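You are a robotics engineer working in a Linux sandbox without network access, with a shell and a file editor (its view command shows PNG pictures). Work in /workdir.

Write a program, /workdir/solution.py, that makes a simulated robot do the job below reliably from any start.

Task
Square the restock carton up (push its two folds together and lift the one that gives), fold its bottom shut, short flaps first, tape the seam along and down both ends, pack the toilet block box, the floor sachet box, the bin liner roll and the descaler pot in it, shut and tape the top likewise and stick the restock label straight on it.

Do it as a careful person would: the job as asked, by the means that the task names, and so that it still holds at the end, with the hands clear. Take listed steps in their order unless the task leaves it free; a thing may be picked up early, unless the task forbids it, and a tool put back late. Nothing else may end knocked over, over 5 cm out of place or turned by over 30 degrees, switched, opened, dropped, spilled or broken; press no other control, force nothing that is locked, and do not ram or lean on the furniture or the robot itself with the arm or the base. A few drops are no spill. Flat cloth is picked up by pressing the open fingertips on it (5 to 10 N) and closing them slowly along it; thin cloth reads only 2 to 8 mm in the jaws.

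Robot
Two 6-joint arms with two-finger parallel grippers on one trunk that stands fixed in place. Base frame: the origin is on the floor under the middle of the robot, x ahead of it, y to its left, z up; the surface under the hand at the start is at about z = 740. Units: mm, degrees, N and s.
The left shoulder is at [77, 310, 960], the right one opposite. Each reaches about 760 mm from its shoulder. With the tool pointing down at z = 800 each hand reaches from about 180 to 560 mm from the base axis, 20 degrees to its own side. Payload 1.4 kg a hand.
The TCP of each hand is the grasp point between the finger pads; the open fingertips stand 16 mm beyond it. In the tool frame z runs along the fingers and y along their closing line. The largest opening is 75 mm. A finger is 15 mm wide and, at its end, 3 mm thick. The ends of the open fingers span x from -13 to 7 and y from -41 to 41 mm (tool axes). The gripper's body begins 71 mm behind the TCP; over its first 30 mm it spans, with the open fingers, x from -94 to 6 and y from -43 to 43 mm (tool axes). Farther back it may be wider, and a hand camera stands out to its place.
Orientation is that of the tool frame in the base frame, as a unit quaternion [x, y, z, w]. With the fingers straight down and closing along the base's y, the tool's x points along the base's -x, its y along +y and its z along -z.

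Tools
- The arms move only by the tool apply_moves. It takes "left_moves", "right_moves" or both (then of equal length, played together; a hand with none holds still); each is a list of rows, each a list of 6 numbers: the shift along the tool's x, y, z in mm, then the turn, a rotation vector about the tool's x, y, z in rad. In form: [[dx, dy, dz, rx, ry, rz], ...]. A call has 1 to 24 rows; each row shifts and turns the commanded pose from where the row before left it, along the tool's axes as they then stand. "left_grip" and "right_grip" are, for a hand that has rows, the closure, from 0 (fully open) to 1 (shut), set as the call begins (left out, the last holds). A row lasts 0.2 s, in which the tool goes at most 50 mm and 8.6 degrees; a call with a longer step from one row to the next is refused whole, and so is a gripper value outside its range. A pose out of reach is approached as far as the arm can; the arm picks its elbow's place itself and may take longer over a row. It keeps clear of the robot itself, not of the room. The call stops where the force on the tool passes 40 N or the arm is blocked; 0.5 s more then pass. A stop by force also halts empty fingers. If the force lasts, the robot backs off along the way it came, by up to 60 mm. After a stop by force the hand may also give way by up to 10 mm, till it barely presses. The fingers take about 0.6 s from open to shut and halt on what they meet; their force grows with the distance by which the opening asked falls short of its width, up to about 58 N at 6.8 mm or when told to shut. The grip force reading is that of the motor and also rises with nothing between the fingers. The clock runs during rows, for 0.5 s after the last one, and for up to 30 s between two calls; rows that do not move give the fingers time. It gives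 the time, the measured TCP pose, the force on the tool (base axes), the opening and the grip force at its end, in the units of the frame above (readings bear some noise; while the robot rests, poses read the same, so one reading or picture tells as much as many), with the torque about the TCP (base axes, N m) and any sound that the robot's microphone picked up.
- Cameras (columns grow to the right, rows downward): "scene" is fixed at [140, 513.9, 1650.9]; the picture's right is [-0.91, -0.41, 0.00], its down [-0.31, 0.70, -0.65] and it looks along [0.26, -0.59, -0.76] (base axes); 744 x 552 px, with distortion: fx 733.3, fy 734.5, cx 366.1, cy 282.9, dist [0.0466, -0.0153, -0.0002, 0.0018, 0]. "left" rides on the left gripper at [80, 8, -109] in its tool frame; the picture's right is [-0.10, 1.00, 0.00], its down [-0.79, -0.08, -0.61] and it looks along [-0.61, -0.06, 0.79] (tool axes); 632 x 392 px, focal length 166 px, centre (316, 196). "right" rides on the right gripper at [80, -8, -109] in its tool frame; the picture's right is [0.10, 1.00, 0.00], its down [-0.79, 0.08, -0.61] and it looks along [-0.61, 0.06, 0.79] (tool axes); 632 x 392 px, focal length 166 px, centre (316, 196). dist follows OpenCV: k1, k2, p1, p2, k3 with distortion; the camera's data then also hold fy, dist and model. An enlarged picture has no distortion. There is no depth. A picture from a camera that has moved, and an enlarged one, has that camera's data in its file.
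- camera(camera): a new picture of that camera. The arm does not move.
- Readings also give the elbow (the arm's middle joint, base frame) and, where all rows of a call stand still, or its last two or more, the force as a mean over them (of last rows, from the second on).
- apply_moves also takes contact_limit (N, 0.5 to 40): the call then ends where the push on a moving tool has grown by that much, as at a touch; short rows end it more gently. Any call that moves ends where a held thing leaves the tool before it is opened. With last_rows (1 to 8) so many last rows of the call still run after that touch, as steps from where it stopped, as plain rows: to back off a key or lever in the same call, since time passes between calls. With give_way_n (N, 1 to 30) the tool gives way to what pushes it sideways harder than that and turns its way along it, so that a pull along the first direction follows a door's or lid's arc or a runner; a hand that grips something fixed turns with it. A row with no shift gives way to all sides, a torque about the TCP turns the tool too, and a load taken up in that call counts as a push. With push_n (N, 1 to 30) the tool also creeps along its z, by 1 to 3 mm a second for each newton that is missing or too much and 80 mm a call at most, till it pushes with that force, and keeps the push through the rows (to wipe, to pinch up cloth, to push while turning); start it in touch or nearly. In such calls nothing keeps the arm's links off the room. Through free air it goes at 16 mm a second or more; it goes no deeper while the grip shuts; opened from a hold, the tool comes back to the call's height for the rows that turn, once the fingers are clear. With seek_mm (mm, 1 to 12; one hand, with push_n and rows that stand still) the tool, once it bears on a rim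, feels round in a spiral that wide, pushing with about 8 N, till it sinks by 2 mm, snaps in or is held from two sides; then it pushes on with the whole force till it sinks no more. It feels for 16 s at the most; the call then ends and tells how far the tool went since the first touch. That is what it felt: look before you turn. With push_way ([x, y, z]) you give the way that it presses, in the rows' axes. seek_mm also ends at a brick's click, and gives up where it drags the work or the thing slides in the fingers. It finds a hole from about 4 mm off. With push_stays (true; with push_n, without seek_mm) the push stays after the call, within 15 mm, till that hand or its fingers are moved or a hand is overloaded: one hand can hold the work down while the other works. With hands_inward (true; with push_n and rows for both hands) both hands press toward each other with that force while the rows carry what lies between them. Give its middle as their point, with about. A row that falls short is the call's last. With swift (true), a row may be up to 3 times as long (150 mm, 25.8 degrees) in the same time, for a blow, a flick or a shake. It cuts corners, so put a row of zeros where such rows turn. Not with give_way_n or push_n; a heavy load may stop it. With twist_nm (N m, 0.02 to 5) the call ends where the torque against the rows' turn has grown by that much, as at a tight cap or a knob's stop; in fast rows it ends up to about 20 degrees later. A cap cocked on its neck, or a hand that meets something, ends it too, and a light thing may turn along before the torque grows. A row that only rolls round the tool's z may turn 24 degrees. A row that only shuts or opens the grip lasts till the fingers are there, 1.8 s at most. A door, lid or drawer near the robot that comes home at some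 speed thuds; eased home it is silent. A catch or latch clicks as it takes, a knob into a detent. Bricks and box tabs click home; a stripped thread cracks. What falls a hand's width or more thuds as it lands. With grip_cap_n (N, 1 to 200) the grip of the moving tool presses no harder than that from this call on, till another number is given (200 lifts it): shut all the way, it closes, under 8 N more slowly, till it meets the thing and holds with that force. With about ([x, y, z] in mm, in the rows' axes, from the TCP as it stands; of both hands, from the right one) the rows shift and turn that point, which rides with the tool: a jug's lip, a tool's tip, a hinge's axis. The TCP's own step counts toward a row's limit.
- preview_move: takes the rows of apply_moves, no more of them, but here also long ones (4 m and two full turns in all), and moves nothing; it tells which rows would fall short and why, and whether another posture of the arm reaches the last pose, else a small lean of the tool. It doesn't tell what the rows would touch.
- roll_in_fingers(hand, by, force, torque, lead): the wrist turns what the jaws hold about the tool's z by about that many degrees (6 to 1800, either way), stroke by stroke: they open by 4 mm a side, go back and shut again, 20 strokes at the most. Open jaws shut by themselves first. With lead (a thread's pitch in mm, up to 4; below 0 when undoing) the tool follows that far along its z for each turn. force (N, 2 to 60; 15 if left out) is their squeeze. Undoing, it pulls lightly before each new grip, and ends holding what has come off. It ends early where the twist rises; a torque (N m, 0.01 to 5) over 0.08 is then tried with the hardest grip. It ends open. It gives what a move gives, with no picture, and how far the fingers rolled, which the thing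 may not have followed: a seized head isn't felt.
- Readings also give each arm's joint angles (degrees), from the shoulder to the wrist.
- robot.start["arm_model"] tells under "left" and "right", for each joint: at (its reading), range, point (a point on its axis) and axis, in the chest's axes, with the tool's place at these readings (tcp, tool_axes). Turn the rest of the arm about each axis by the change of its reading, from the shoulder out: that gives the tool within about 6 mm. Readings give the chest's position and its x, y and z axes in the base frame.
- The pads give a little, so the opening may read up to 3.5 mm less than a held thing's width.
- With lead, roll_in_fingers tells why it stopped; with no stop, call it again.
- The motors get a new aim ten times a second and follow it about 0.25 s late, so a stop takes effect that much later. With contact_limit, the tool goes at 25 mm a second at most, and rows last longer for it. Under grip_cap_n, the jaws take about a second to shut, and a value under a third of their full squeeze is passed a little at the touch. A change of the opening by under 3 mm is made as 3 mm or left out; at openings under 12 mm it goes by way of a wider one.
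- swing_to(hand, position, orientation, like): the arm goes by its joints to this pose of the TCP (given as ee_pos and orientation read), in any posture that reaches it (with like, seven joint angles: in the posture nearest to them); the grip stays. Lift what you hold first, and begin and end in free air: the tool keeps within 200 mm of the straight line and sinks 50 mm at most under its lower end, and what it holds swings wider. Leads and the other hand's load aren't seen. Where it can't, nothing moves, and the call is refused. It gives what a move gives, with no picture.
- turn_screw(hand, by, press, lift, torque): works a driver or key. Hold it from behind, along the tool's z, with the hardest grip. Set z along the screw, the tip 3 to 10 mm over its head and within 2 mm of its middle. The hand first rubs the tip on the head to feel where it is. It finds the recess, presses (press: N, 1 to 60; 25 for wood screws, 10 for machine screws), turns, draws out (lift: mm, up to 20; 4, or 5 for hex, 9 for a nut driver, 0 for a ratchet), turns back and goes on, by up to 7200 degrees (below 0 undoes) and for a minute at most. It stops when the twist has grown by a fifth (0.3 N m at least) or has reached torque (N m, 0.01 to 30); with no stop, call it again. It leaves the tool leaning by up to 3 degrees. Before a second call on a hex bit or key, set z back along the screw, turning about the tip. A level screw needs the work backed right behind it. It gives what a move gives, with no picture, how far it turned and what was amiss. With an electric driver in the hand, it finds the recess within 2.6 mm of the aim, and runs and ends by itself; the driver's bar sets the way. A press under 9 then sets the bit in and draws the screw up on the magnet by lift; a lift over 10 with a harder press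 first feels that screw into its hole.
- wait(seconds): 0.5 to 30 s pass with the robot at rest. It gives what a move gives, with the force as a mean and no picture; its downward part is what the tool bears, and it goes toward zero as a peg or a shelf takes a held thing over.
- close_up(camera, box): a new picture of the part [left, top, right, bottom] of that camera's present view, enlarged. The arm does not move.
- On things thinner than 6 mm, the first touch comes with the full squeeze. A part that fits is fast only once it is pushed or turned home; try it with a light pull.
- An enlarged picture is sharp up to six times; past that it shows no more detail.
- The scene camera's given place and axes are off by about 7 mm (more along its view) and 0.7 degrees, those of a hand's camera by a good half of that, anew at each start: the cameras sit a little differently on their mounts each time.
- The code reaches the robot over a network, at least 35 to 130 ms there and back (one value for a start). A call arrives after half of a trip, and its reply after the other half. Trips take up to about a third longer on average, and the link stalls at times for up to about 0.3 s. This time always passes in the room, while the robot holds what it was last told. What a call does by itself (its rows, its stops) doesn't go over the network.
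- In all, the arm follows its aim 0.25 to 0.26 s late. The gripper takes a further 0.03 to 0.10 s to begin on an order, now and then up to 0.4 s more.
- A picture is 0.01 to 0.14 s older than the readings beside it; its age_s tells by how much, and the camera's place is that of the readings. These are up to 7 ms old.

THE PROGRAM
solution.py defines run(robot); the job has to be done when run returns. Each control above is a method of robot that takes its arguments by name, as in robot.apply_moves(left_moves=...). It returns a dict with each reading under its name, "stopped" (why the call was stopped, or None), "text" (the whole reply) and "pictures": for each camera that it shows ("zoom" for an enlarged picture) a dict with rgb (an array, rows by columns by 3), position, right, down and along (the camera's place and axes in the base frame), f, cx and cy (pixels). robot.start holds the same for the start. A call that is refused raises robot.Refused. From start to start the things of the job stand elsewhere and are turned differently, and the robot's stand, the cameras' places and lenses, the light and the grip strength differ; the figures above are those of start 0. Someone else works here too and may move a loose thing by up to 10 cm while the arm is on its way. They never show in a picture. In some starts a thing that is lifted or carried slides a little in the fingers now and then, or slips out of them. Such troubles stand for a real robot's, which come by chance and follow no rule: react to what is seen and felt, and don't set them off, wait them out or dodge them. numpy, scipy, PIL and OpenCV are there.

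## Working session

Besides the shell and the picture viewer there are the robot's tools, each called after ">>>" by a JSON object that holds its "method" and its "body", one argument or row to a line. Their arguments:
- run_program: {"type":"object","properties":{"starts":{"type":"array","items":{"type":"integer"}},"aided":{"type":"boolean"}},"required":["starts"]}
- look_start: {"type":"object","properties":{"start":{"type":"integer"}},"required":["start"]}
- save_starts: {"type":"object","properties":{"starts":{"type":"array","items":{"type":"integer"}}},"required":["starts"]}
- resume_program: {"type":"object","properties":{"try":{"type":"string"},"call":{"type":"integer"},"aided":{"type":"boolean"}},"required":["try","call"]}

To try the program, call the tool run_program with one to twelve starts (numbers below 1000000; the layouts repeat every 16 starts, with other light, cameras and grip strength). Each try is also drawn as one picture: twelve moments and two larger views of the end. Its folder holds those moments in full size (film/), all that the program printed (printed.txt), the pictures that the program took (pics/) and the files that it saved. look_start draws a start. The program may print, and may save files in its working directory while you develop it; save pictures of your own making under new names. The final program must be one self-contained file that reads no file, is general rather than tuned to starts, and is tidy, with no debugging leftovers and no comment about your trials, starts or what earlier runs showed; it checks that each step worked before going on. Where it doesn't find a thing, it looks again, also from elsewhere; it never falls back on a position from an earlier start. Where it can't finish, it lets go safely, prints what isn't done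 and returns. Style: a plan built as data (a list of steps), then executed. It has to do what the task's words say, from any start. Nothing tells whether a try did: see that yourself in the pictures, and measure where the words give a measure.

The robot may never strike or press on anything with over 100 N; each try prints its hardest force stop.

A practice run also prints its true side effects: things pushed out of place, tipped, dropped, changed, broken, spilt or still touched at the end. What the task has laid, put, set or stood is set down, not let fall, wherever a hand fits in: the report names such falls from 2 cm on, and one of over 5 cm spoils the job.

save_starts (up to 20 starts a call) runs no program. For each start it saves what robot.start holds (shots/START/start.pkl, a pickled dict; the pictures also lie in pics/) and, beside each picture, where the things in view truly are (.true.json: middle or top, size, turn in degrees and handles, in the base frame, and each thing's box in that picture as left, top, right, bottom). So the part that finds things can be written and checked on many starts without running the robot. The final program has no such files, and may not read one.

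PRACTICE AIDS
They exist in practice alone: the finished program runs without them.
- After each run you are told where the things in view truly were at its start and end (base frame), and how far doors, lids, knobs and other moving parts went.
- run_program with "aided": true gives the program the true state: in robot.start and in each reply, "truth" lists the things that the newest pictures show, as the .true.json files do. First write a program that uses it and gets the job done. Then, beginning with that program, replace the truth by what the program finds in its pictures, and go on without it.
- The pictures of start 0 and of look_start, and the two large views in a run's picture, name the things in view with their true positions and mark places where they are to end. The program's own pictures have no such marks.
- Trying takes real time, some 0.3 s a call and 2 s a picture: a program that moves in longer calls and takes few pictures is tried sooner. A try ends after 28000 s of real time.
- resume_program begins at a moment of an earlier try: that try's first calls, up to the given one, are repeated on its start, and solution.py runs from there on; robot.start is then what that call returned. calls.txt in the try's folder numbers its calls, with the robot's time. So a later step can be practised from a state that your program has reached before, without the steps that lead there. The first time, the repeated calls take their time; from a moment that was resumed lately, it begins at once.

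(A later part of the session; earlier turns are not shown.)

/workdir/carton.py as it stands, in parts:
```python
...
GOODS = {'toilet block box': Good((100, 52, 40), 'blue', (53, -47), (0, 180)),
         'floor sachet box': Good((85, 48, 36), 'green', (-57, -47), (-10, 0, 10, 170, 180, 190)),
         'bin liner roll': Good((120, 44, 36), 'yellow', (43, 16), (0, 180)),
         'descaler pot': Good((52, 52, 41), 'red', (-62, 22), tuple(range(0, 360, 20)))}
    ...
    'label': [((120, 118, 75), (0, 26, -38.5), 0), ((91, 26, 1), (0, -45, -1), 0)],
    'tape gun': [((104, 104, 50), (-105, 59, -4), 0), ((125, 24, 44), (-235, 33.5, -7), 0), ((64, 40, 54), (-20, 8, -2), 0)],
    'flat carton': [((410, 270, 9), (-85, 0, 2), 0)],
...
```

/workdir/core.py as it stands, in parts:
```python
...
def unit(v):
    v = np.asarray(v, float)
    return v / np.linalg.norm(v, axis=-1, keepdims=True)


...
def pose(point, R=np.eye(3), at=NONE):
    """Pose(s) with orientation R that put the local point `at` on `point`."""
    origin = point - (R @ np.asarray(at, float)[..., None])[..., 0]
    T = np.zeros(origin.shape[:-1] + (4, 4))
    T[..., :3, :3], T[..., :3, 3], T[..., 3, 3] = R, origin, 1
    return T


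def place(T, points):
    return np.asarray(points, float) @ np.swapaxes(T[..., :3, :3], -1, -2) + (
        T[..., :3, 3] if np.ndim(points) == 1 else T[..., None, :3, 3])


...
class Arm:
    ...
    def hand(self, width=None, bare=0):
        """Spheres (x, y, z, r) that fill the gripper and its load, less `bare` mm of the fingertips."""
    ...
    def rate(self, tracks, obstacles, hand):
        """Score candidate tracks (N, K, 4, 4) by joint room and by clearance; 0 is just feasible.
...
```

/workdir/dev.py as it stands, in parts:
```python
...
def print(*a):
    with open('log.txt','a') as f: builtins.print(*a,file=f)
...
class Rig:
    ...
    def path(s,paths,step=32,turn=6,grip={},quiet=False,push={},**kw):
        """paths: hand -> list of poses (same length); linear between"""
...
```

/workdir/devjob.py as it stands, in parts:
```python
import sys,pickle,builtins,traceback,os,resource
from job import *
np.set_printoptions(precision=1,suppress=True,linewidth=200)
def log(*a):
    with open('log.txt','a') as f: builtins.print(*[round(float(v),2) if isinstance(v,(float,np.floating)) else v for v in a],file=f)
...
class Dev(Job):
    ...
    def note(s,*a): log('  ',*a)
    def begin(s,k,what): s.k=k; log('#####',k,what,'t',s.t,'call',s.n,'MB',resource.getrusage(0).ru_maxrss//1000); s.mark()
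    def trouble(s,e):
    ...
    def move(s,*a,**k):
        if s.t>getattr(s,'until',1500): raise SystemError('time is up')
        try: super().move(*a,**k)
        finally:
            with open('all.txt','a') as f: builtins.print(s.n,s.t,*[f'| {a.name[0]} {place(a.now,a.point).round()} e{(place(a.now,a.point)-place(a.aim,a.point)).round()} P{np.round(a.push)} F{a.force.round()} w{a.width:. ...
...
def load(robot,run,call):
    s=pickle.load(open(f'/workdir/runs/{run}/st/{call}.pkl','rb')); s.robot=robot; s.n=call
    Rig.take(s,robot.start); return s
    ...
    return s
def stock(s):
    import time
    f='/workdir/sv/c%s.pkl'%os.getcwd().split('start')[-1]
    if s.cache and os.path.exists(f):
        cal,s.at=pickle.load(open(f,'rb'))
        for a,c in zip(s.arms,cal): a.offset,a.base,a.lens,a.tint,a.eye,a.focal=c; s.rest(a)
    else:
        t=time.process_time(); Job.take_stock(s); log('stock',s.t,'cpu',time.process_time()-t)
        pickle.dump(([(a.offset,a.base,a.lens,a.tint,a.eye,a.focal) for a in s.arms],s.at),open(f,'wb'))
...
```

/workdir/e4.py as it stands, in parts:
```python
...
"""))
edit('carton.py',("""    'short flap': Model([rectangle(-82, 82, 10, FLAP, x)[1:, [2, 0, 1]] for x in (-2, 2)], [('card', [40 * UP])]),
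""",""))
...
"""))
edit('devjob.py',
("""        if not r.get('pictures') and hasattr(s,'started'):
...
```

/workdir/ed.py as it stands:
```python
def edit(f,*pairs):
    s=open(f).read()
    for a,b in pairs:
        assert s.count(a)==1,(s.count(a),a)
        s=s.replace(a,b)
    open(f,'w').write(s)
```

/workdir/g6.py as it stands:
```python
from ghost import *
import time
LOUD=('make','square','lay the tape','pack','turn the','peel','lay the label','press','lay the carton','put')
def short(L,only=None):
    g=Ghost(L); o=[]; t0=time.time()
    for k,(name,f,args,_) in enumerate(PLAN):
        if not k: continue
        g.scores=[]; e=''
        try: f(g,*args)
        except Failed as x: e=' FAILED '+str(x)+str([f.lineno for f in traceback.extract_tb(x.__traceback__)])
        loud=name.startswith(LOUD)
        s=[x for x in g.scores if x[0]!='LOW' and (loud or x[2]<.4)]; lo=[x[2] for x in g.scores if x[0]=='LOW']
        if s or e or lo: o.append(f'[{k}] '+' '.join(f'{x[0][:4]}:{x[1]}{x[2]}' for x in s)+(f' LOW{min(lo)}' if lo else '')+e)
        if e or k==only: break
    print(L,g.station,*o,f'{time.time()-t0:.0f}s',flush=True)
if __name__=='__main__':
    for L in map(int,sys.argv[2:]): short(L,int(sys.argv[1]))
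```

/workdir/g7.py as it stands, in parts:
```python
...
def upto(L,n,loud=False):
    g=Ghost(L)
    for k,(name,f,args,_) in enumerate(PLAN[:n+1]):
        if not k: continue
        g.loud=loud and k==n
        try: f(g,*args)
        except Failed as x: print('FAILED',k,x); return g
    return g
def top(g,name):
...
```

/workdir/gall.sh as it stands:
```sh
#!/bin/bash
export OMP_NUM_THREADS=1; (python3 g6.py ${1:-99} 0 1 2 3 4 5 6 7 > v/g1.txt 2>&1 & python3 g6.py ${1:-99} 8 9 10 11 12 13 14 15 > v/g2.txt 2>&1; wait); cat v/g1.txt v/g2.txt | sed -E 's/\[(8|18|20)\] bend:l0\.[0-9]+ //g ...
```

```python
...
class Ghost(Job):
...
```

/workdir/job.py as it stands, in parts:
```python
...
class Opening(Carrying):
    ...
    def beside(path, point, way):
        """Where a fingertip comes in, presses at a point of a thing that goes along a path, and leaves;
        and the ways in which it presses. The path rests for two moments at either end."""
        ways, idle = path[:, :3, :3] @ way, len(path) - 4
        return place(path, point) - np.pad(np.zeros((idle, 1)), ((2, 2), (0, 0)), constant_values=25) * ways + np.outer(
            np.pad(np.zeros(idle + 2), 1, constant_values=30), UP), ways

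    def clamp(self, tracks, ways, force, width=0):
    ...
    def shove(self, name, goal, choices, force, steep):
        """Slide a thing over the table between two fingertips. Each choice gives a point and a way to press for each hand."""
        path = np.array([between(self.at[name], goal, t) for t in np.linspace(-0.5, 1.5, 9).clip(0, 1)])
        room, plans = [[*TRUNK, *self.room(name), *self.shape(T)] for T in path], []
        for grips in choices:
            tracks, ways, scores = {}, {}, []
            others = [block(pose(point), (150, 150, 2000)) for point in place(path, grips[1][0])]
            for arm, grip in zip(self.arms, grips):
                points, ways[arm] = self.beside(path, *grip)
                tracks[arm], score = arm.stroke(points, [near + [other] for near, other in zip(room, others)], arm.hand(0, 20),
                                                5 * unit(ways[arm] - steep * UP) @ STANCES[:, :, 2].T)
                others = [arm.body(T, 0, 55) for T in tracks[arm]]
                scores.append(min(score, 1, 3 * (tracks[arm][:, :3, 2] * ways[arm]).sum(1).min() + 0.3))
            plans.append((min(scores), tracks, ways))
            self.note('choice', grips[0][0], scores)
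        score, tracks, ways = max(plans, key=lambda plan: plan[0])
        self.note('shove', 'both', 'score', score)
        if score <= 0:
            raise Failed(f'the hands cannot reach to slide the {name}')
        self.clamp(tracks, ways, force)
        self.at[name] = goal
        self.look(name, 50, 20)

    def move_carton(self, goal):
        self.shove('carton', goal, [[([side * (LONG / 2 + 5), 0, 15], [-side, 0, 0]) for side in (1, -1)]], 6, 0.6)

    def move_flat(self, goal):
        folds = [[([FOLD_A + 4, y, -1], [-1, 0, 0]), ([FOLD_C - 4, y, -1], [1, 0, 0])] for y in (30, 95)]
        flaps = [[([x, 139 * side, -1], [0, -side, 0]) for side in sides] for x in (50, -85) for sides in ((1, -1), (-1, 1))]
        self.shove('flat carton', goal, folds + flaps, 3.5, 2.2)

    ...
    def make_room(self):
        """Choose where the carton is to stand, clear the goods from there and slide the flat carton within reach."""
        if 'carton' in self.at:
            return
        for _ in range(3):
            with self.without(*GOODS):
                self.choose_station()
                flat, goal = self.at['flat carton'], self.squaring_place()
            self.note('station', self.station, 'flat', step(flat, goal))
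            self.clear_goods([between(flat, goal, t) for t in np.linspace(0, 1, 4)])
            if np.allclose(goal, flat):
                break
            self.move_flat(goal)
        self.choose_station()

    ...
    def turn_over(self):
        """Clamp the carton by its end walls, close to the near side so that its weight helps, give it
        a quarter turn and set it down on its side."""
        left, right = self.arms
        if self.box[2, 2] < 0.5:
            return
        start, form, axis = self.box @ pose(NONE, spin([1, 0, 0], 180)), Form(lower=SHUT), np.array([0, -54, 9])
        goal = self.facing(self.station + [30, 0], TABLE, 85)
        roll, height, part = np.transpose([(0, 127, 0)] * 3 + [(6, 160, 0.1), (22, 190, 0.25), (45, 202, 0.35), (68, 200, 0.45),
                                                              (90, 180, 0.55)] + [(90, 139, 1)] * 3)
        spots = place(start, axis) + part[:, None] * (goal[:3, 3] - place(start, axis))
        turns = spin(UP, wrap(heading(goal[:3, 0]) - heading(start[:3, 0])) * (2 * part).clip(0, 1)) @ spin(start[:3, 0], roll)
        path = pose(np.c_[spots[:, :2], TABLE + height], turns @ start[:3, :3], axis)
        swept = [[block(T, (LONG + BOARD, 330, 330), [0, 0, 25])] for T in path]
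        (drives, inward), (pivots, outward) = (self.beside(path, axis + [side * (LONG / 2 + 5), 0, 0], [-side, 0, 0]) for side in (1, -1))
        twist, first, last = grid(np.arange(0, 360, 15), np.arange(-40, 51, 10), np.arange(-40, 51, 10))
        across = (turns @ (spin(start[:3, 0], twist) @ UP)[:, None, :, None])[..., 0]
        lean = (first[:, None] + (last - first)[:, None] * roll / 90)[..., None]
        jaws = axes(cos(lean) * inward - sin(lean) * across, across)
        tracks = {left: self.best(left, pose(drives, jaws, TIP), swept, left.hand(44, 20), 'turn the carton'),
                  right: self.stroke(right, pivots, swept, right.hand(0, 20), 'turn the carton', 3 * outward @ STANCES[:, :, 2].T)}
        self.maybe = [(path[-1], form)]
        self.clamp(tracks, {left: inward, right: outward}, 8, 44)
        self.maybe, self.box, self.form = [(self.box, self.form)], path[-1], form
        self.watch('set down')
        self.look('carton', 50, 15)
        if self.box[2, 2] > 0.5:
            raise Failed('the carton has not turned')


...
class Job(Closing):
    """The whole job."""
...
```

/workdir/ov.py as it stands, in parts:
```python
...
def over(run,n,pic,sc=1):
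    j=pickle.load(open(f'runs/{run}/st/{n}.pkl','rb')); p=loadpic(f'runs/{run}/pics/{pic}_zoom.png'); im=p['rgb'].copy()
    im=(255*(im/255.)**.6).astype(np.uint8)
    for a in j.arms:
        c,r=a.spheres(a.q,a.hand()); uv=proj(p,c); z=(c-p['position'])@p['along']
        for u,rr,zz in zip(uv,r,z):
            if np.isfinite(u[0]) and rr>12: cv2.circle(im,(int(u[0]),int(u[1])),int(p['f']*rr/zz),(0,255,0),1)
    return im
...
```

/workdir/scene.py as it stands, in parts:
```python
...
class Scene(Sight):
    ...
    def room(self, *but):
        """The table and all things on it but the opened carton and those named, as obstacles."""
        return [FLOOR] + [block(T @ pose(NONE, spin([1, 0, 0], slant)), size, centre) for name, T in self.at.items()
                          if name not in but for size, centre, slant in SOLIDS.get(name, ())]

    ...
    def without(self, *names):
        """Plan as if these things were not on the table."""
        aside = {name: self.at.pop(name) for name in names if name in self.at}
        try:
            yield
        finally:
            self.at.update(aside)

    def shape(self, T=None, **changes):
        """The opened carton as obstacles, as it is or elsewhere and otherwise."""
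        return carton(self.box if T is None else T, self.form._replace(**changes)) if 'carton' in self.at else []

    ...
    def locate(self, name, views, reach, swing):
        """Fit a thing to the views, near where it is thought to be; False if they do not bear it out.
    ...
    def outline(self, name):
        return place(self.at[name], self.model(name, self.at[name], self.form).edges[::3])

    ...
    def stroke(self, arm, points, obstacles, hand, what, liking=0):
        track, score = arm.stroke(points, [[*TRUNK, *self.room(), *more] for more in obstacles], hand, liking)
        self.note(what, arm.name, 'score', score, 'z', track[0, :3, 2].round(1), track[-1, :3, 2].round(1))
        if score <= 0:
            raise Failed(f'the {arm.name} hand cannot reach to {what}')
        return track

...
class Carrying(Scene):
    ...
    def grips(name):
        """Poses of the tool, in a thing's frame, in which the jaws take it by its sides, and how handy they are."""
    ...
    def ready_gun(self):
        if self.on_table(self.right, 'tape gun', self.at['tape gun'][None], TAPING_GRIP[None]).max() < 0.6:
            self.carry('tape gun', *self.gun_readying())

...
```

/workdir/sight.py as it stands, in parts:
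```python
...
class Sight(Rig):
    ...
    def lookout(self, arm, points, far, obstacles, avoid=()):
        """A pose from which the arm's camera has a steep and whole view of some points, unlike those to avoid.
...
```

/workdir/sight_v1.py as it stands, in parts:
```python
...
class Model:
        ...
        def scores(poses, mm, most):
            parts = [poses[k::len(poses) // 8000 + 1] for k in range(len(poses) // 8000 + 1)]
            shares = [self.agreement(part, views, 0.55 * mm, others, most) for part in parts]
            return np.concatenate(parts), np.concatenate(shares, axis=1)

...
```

View /workdir/v/a.png

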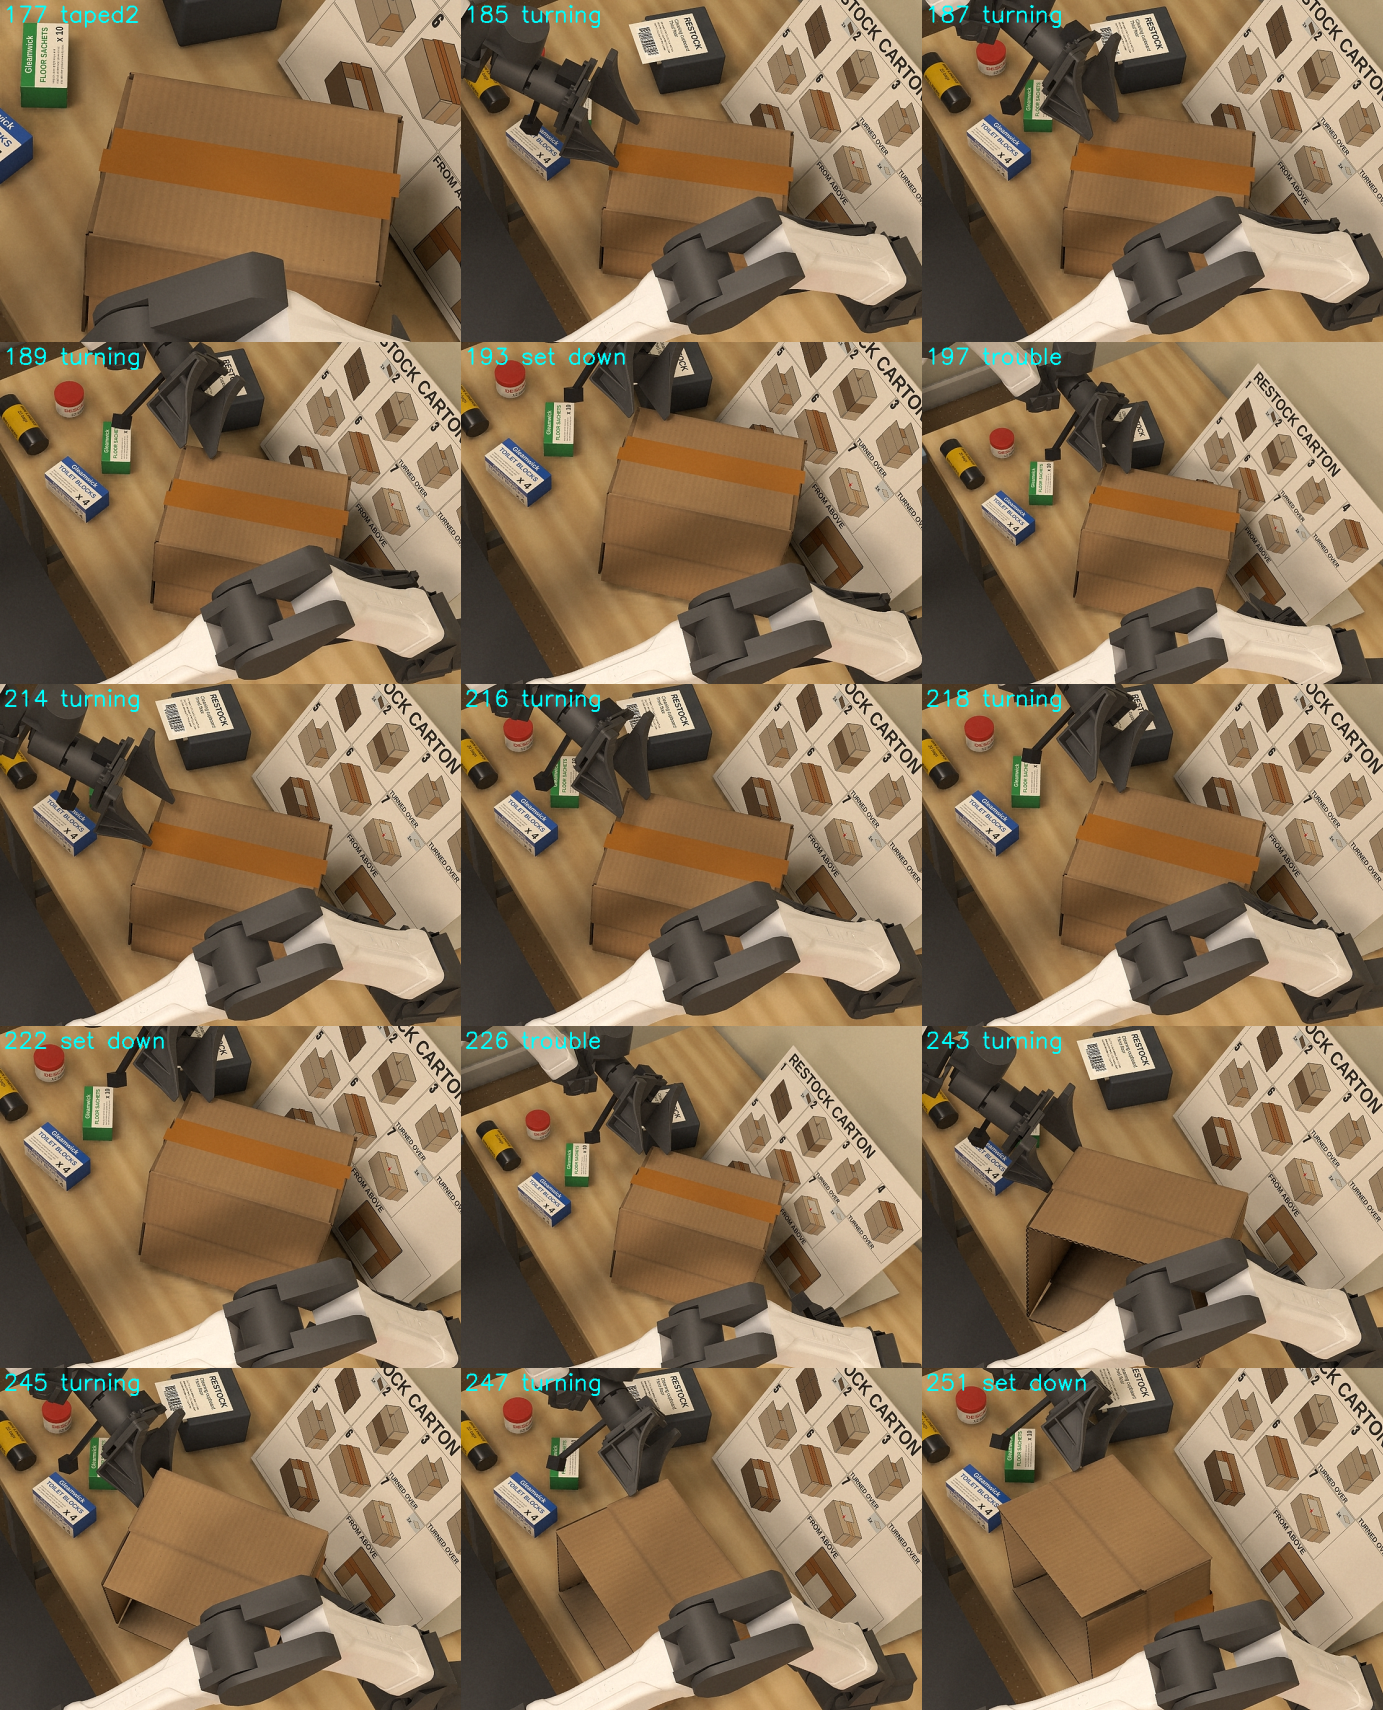

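```bash
cd /workdir && python3 - <<'EOF'
from ed import edit
edit('job.py',
("5 * unit(ways[arm] - steep * UP) @ STANCES[:, :, 2].T)","5 * unit(ways[arm] - steep * UP) @ STANCES[:, :, 2].T + ways[arm] @ STANCES[:, :, 0].T)"),
(".sum(1).min() + 0.3))",".sum(1).min() + 0.7))"),
("            self.note('choice', grips[0][0], scores)\n",""),
("[side * (LONG / 2 + 5), 0, 15]","[side * (LONG / 2 + 5), 50, 10]"),
("np.array([0, -54, 9])","np.array([0, -56, 9])"),
("left.hand(44, 20), 'turn the carton'","left.hand(30, 20), 'turn the carton'"),
("{left: inward, right: outward}, 8, 44)","{left: inward, right: outward}, 8, 30)"),
("(90, 180, 0.55)] + [(90, 139, 1)] * 3","(90, 182, 0.55)] + [(90, 141, 1)] * 3"),
)
EOF
sed -i 's/short(L,int/short(L,int/' g6.py; ./gall.sh 2>&1 | cut -c1-420
```

```text
0 [ 440. -130.] [1] ct0.97 cb0.63 [2] squa:b1.04 [4] ct0.98 [11] turn:l0.87 turn:r0.6 [13] pt1.06 [14] pf0.82 [15] pb0.6 [16] pd0.86 [19] bend:l0.15 [21] bend:l0.28 [24] ct1.0 [25] shov:b0.6 [26] labe:l0.86 15s
1 [ 470. -130.] [1] ct0.43 shov:b-0.32 FAILED the hands cannot reach to slide the flat carton[9, 127, 58, 47] 3s
2 [ 420. -130.] [1] cf0.75 [2] squa:b1.33 [4] ct0.98 [11] turn:l0.58 turn:r0.58 [13] pt1.03 [14] pf0.82 [15] cb0.69 pb0.6 [16] pd1.05 [19] bend:l0.15 [21] bend:l0.28 [24] ct1.0 [25] shov:b0.62 [26] labe:l0.86 15s
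3 [ 420. -130.] [1] cf0.75 [2] squa:b1.01 [4] ct1.0 [11] turn:l0.58 turn:r0.58 [13] pt1.06 [14] pf0.82 [15] cb0.69 pb0.6 [16] pd1.05 [19] bend:l0.15 [21] bend:l0.28 [24] ct1.0 [25] shov:b0.62 [26] labe:l0.87 17s
4 [ 440. -130.] [1] cf0.73 [2] squa:b0.95 [4] ct0.96 [11] turn:l0.87 turn:r0.6 [13] ct0.92 pt1.04 LOW-0.8 [14] pf0.82 [15] cd0.77 cb0.68 pb0.6 [16] pd0.86 [19] bend:l0.15 [21] bend:l0.28 [24] ct1.0 [25] shov:b0.6 [26] labe:l0.86 17s
5 [ 440. -130.] [1] ct0.89 cb0.61 cd0.39 shov:b0.27 [2] squa:b1.33 [4] ct0.95 [11] turn:l0.87 turn:r0.5 [13] pt1.06 [14] pf0.82 [15] pb0.6 [16] cd0.77 pd0.86 [19] bend:l0.15 [21] bend:l0.28 [24] ct1.0 [25] shov:b0.41 [26] labe:l0.25 27s
6 [ 470. -130.] [1] ct0.42 shov:b1.0 [2] squa:b1.11 [4] ct0.88 [6]  LOW2.0 [11] turn:l1.01 turn:r0.52 [13] ct0.95 pt1.06 [14] pf0.71 [15] cb0.64 pb0.66 [16] pd0.72 [19] bend:l0.15 [21] bend:l0.28 [24] ct1.0 [25] shov:b0.56 [26] labe:l0.87 22s
7 [ 440. -130.] [1] cd0.77 [2] squa:b1.06 [4] ct0.98 [11] turn:l0.87 turn:r0.6 [13] ct0.95 pt1.06 LOW-0.8 [14] pf0.82 [15] cb0.69 pb0.6 [16] pd0.86 [19] bend:l0.15 [21] bend:l0.28 [24] ct1.0 [25] shov:b0.65 [26] labe:l0.86 20s
8 [ 460. -130.] [1] ct0.89 cf0.75 [2] squa:b1.03 [4] ct0.95 [11] turn:l1.01 turn:r0.63 [13] pt1.06 [14] pf0.82 [15] pb0.51 LOW1.0 [16] pd0.85 [19] bend:l0.15 [21] bend:l0.28 [24] ct1.0 [26] labe:r0.86 12s
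9 [ 470. -130.] [1] ct0.8 cf0.63 cd0.65 [2] squa:b1.13 [4] ct0.84 [6]  LOW2.0 [11] turn:l1.01 turn:r0.52 [13] pt1.06 [14] pf0.71 [15] cb0.7 pb0.6 LOW-0.8 [16] pd0.72 [19] bend:l0.15 [21] bend:l0.28 [24] ct1.0 [25] shov:b0.56 [26] labe:r0.86 14s
10 [ 420. -140.] [1] ct0.94 cf0.73 shov:b-0.97 FAILED the hands cannot reach to slide the flat carton[9, 127, 58, 47] 4s
11 [ 460. -130.] [1] ct0.79 cf0.76 [2] squa:b1.33 [4] ct0.79 [11] turn:l1.01 turn:r0.63 [13] pt0.98 [14] pf0.82 [15] pb0.66 [16] pd0.85 [19] bend:l0.15 [21] bend:l0.28 [24] ct1.0 [26] labe:r0.86 13s
12 [ 430. -130.] [1] ct0.87 cf0.73 cb0.61 cd0.77 [2] squa:b1.06 [4] ct0.89 [11] turn:l0.58 turn:r0.59 [13] pt1.06 [14] pf0.78 [15] pb0.66 [16] pd0.83 [19] bend:l0.15 [21] bend:l0.28 [24] ct1.0 [25] shov:b0.64 [26] labe:r0.86 15s
13 [ 440. -130.] [1] ct0.5 cb0.71 [2] squa:b1.12 [4] ct0.97 [11] turn:l0.87 turn:r0.6 [13] pt1.06 [14] pf0.82 [15] pb0.6 [16] pd0.86 [19] bend:l0.15 [21] bend:l0.28 [24] ct1.0 [26] labe:r0.64 13s
14 [ 440. -130.] [1] ct0.92 cf0.75 [2] squa:b0.81 LOW-0.2 [11] turn:l0.87 turn:r0.6 [13] pt1.06 [14] pf0.82 [15] cb0.68 pb0.6 [16] pd0.86 [19] bend:l0.15 [21] bend:l0.28 [25] shov:b0.65 [26] labe:l0.86 16s
15 [ 440. -130.] [1] ct0.57 cf0.74 cd0.77 [2] squa:b1.07 [4] ct0.93 [11] turn:l0.87 turn:r0.6 [13] pt1.06 [14] pf0.82 [15] pb0.61 [16] pd0.86 [19] bend:l0.15 [21] bend:l0.28 [24] ct1.0 [26] labe:r0.79 13s
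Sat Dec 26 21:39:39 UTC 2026
```

```bash
cd /workdir && python3 - <<'EOF'
from ed import edit
edit('job.py',
('''                tracks[arm], score = arm.stroke(points, [near + [other] for near, other in zip(room, others)], arm.hand(0, 20),
                                                5 * unit(ways[arm] - steep * UP) @ STANCES[:, :, 2].T + ways[arm] @ STANCES[:, :, 0].T)
''','''                bite = ways[arm] @ STANCES[:, :, 2].T + 0.35 * (ways[arm] @ STANCES[:, :, 0].T).clip(None, 0)
                tracks[arm], score = arm.stroke(points, [near + [other] for near, other in zip(room, others)], arm.hand(0, 20),
                                                4 * unit(ways[arm] - steep * UP) @ STANCES[:, :, 2].T - 1e5 * (bite < -0.1))
'''),
("                scores.append(min(score, 1, 3 * (tracks[arm][:, :3, 2] * ways[arm]).sum(1).min() + 0.7))\n            plans.append((min(scores), tracks, ways))\n",
 "                scores.append(score)\n            plans.append((min(scores), tracks, ways))\n            self.note('choice', grips[0][0], *scores)\n"))
EOF
OMP_NUM_THREADS=1 python3 - <<'EOF' | sed -E 's/([0-9]\.[0-9]{2})[0-9]+/\1/g'
import sys; sys.path.insert(0,'/workdir')
from g7 import *
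for L in (1,5,6,10):
    print('L',L); g=upto(L,1,True)
EOF
```

```text
L 1
   station [ 470. -130.] flat [ 21.8 -12.2   0.    0.    0.   -0.3]
   carry toilet block box score 0.43 right [ 395. -455.] 60
   choice [124.0, 30, -1] 1.31 0.73
   choice [124.0, 95, -1] 1.31 -0.28
   choice [50, 139, -1] 1.31 -1.6
   choice [50, -139, -1] -1.6 1.31
   choice [-85, 139, -1] 0.95 -1.6
   choice [-85, -139, -1] -1.6 1.31
   shove both score 0.73
   station [ 470. -130.] flat [ 0.  0.  0.  0.  0. -0.]
L 5
   station [ 440. -130.] flat [153.4  45.8   0.    0.    0.    0.5]
   carry toilet block box score 0.88 right [ -55. -545.] 160
   carry bin liner roll score 0.61 right [  80. -725.] 0
   carry descaler pot score 0.38 right [ 305. -455.] 0
   choice [124.0, 30, -1] 1.31 -6.33
   choice [124.0, 95, -1] 1.31 -1.0
   choice [50, 139, -1] 1.45 1.02
   choice [50, -139, -1] -1.6 -3.05
   choice [-85, 139, -1] 0.27 1.11
   choice [-85, -139, -1] -1.6 -3.79
   shove both score 1.02
   station [ 440. -130.] flat [0. 0. 0. 0. 0. 0.]
L 6
   station [ 470. -130.] flat [ 4.7 24.6  0.   0.   0.   0. ]
   carry toilet block box score 0.42 left [485. 310.] 0
   choice [124.0, 30, -1] 1.31 1.44
   choice [124.0, 95, -1] 1.31 1.45
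   choice [50, 139, -1] 1.25 -1.6
   choice [50, -139, -1] -1.6 1.45
   choice [-85, 139, -1] 0.83 -1.6
   choice [-85, -139, -1] -1.6 1.46
   shove both score 1.31
   station [ 470. -130.] flat [-0.  0.  0.  0.  0.  0.]
L 10
   station [ 420. -140.] flat [ 95.5 -29.7   0.    0.    0.   -0.3]
   carry toilet block box score 0.94 left [350. 220.] 40
   carry floor sachet box score 0.73 left [530. 220.] 60
   choice [124.0, 30, -1] 1.23 -1.6
   choice [124.0, 95, -1] 1.27 -0.19
   choice [50, 139, -1] 0.95 -1.6
   choice [50, -139, -1] -1.6 1.44
   choice [-85, 139, -1] -1.6 -1.6
   choice [-85, -139, -1] -1.6 1.45
   shove both score -0.19
FAILED 1 the hands cannot reach to slide the flat carton
```

```bash
cd /workdir && OMP_NUM_THREADS=1 python3 - <<'EOF' | sed -E 's/([0-9]\.[0-9]{2})[0-9]+/\1/g'
import sys; sys.path.insert(0,'/workdir')
from g7 import *
ims=[]
for L in (10,1):
    g=Ghost(L); ims.append(top(g,'v/t.png'))
cv2.imwrite('v/a.png',np.hstack(ims)[100:650])
g=Ghost(10); flat=g.at['flat carton']; R=g.right
for y in (-60,30,95,125):
  for out in (4,29):
    p=place(flat,[FOLD_C-out,y,-1]); way=flat[:3,0]
    bite=STANCES[:,:,2]@way+0.35*(STANCES[:,:,0]@way).clip(None,0); T=pose(p,STANCES[bite>-.1],TIP)
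    print(y,p,[R.rate(T[:,None],[[*TRUNK,*g.room('flat carton',*but)]],R.hand(0,20)).max() for but in ((),('tape gun',),('leaflet',))])
EOF
```

```text
-60 [ 598.3 -548.9  741. ] [np.float64(0.17), np.float64(0.99), np.float64(0.17)]
-60 [ 605.7 -572.7  741. ] [np.float64(-1.0), np.float64(0.68), np.float64(-1.0)]
30 [ 512.3 -575.6  741. ] [np.float64(-0.43), np.float64(1.30), np.float64(-0.43)]
30 [ 519.8 -599.5  741. ] [np.float64(-1.0), np.float64(1.12), np.float64(-1.0)]
95 [ 450.3 -594.9  741. ] [np.float64(0.66), np.float64(1.58), np.float64(0.66)]
95 [ 457.7 -618.8  741. ] [np.float64(-0.08), np.float64(1.41), np.float64(-0.08)]
125 [ 421.6 -603.9  741. ] [np.float64(1.20), np.float64(1.58), np.float64(1.20)]
125 [ 429.1 -627.7  741. ] [np.float64(0.13), np.float64(1.48), np.float64(0.13)]
```

View /workdir/v/a.png

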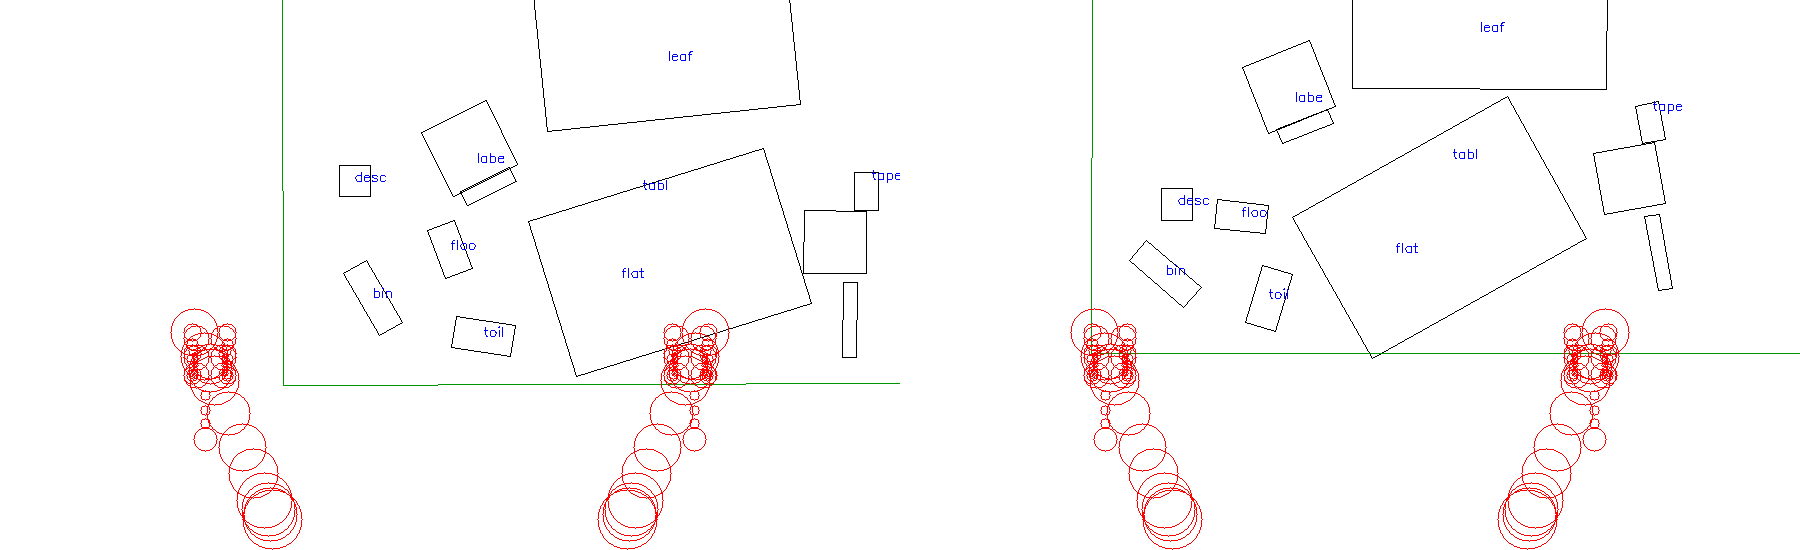

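```bash
cd /workdir && python3 - <<'EOF'
from ed import edit
edit('carton.py',
("'tape gun': [((104, 104, 50), (-105, 59, -4), 0), ((125, 24, 44), (-235, 33.5, -7), 0), ((64, 40, 54), (-20, 8, -2), 0)],",
 "'tape gun': [((104, 66, 50), (-105, 59, -4), 0), ((66, 104, 50), (-105, 59, -4), 0),\n                 ((125, 24, 44), (-235, 33.5, -7), 0), ((64, 40, 54), (-20, 8, -2), 0)],"))
edit('job.py',
('''        ways, idle = path[:, :3, :3] @ way, len(path) - 4
        return place(path, point) - np.pad(np.zeros((idle, 1)), ((2, 2), (0, 0)), constant_values=25) * ways + np.outer(
            np.pad(np.zeros(idle + 2), 1, constant_values=30), UP), ways
''','''        ways, back, over = path[:, :3, :3] @ way, np.zeros((len(path), 1)), np.zeros((len(path), 1))
        back[[0, 1, -2, -1]], over[[0, -1]] = 19, 30
        return place(path, point) - back * ways + over * UP, ways
'''),
("for y in (30, 95)]","for y in (30, -45, 110)]"),
("            self.note('choice', grips[0][0], *scores)\n",""),
('''            return
        for _ in range(3):
            with self.without(*GOODS):''','''            return
        if self.attempt > 1:
            self.ready_gun()
        for _ in range(3):
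            with self.without(*GOODS):'''))
EOF
./gall.sh 2 2>&1 | cut -c1-420
```

```text
0 [ 440. -130.] [1] ct0.97 cb0.63 [2] squa:b1.04 1s
1 [ 470. -130.] [1] ct0.43 shov:b1.07 [2] squa:b1.16 5s
2 [ 420. -130.] [1] cf0.75 [2] squa:b1.33 1s
3 [ 420. -130.] [1] cf0.75 [2] squa:b0.93 1s
4 [ 440. -130.] [1] cf0.73 [2] squa:b0.95 1s
5 [ 440. -130.] [1] ct0.89 cb0.61 cd0.39 shov:b0.99 [2] squa:b1.33 10s
6 [ 470. -130.] [1] ct0.42 [2] squa:b0.52 0s
7 [ 440. -130.] [1] cd0.77 [2] squa:b1.06 1s
8 [ 460. -130.] [1] ct0.89 cf0.75 [2] squa:b1.03 1s
9 [ 470. -130.] [1] ct0.8 cf0.63 cd0.65 [2] squa:b1.13 1s
10 [ 420. -140.] [1] ct0.94 cf0.75 shov:b0.39 [2] squa:b1.27 5s
11 [ 460. -130.] [1] ct0.79 cf0.76 [2] squa:b1.33 1s
12 [ 430. -130.] [1] ct0.87 cf0.73 cb0.61 cd0.77 [2] squa:b1.06 2s
13 [ 440. -130.] [1] ct0.5 cb0.71 [2] squa:b1.12 1s
14 [ 440. -130.] [1] ct0.92 cf0.75 [2] squa:b0.81 LOW-0.2 1s
15 [ 440. -130.] [1] ct0.57 cf0.74 cd0.77 [2] squa:b1.07 2s
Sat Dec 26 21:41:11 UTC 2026
```

```bash
cd /workdir && python3 - <<'EOF'
from ed import edit
edit('devjob.py',
("'MB',resource.getrusage(0).ru_maxrss//1000)","'cpu',round(time.process_time()),'real',round(time.time()-START))"),
("import sys,pickle,builtins,traceback,os,resource\nfrom job import *\n","import sys,pickle,builtins,traceback,os,resource,time\nfrom job import *\nSTART=time.time()\n"),
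("getattr(s,'until',1500)","getattr(s,'until',1750)"),
("OFF0=","import job as _j,scene as _s\n_j.print=_s.print=lambda *a:log('PRINT',*a)\nOFF0="),
("def stock(s):\n    import time\n","def stock(s):\n"))
EOF
cat solution.py; OMP_NUM_THREADS=1 python3 - <<'EOF'
import sys; sys.path.insert(0,'/workdir')
from ov2 import *
import time
# smoke test of locate / lookout on a saved sighting
import glob
for f in ('runs/061_start2/see/3.pkl','runs/061_start2/see/5.pkl','runs/061_start2/see/20.pkl'):
    d=pickle.load(open(f,'rb')); j=Job.__new__(Job); j.at=dict(d['at']); j.at[d['name']]=d['guess']; j.form=d['form']; j.maybe=d['maybe']; j.sighted=lambda n,v,T,s:print(n,s*100)
    t=time.time(); print(j.locate(d['name'],d['views'],50,15),j.form,time.time()-t)
j=pickle.load(open('runs/061_start2/st/287.pkl','rb')); t=time.time()
for a in j.arms: P,r,s=j.lookout(a,j.outline('carton'),320,j.room()+j.shape()); print(P[:3,3],r,s,time.time()-t)
EOF
```

```text
import os,sys; os.environ['OMP_NUM_THREADS']=os.environ['OPENBLAS_NUM_THREADS']='1'; sys.path.insert(0,'/workdir')
from devjob import *
cv2.setNumThreads(1)
@guard
def run(robot):
    j=fresh(robot); execute(j,0)
carton [67.9 36. ]
True Form(upper=(0, 0, 0, 0), lower=(0, 0, 0, 0), corner=81, taped=False) 0.8166272640228271
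carton [57.1 36.4]
True Form(upper=(0, 0, 0, 0), lower=(0, 0, 0, 0), corner=81, taped=False) 1.6307549476623535
carton [59.1 33.5]
True Form(upper=(0, 0, 0, 0), lower=(90, 90, 90, 90), corner=90, taped=False) 0.2668123245239258
[341.8  38.8 926.4] [ 0.4 -0.6 -0.7] 4.120298997004228 0.08846855163574219
[ 470.1 -222.7  994.9] [-0.1  0.6 -0.8] 4.96989369955687 0.18252110481262207
```

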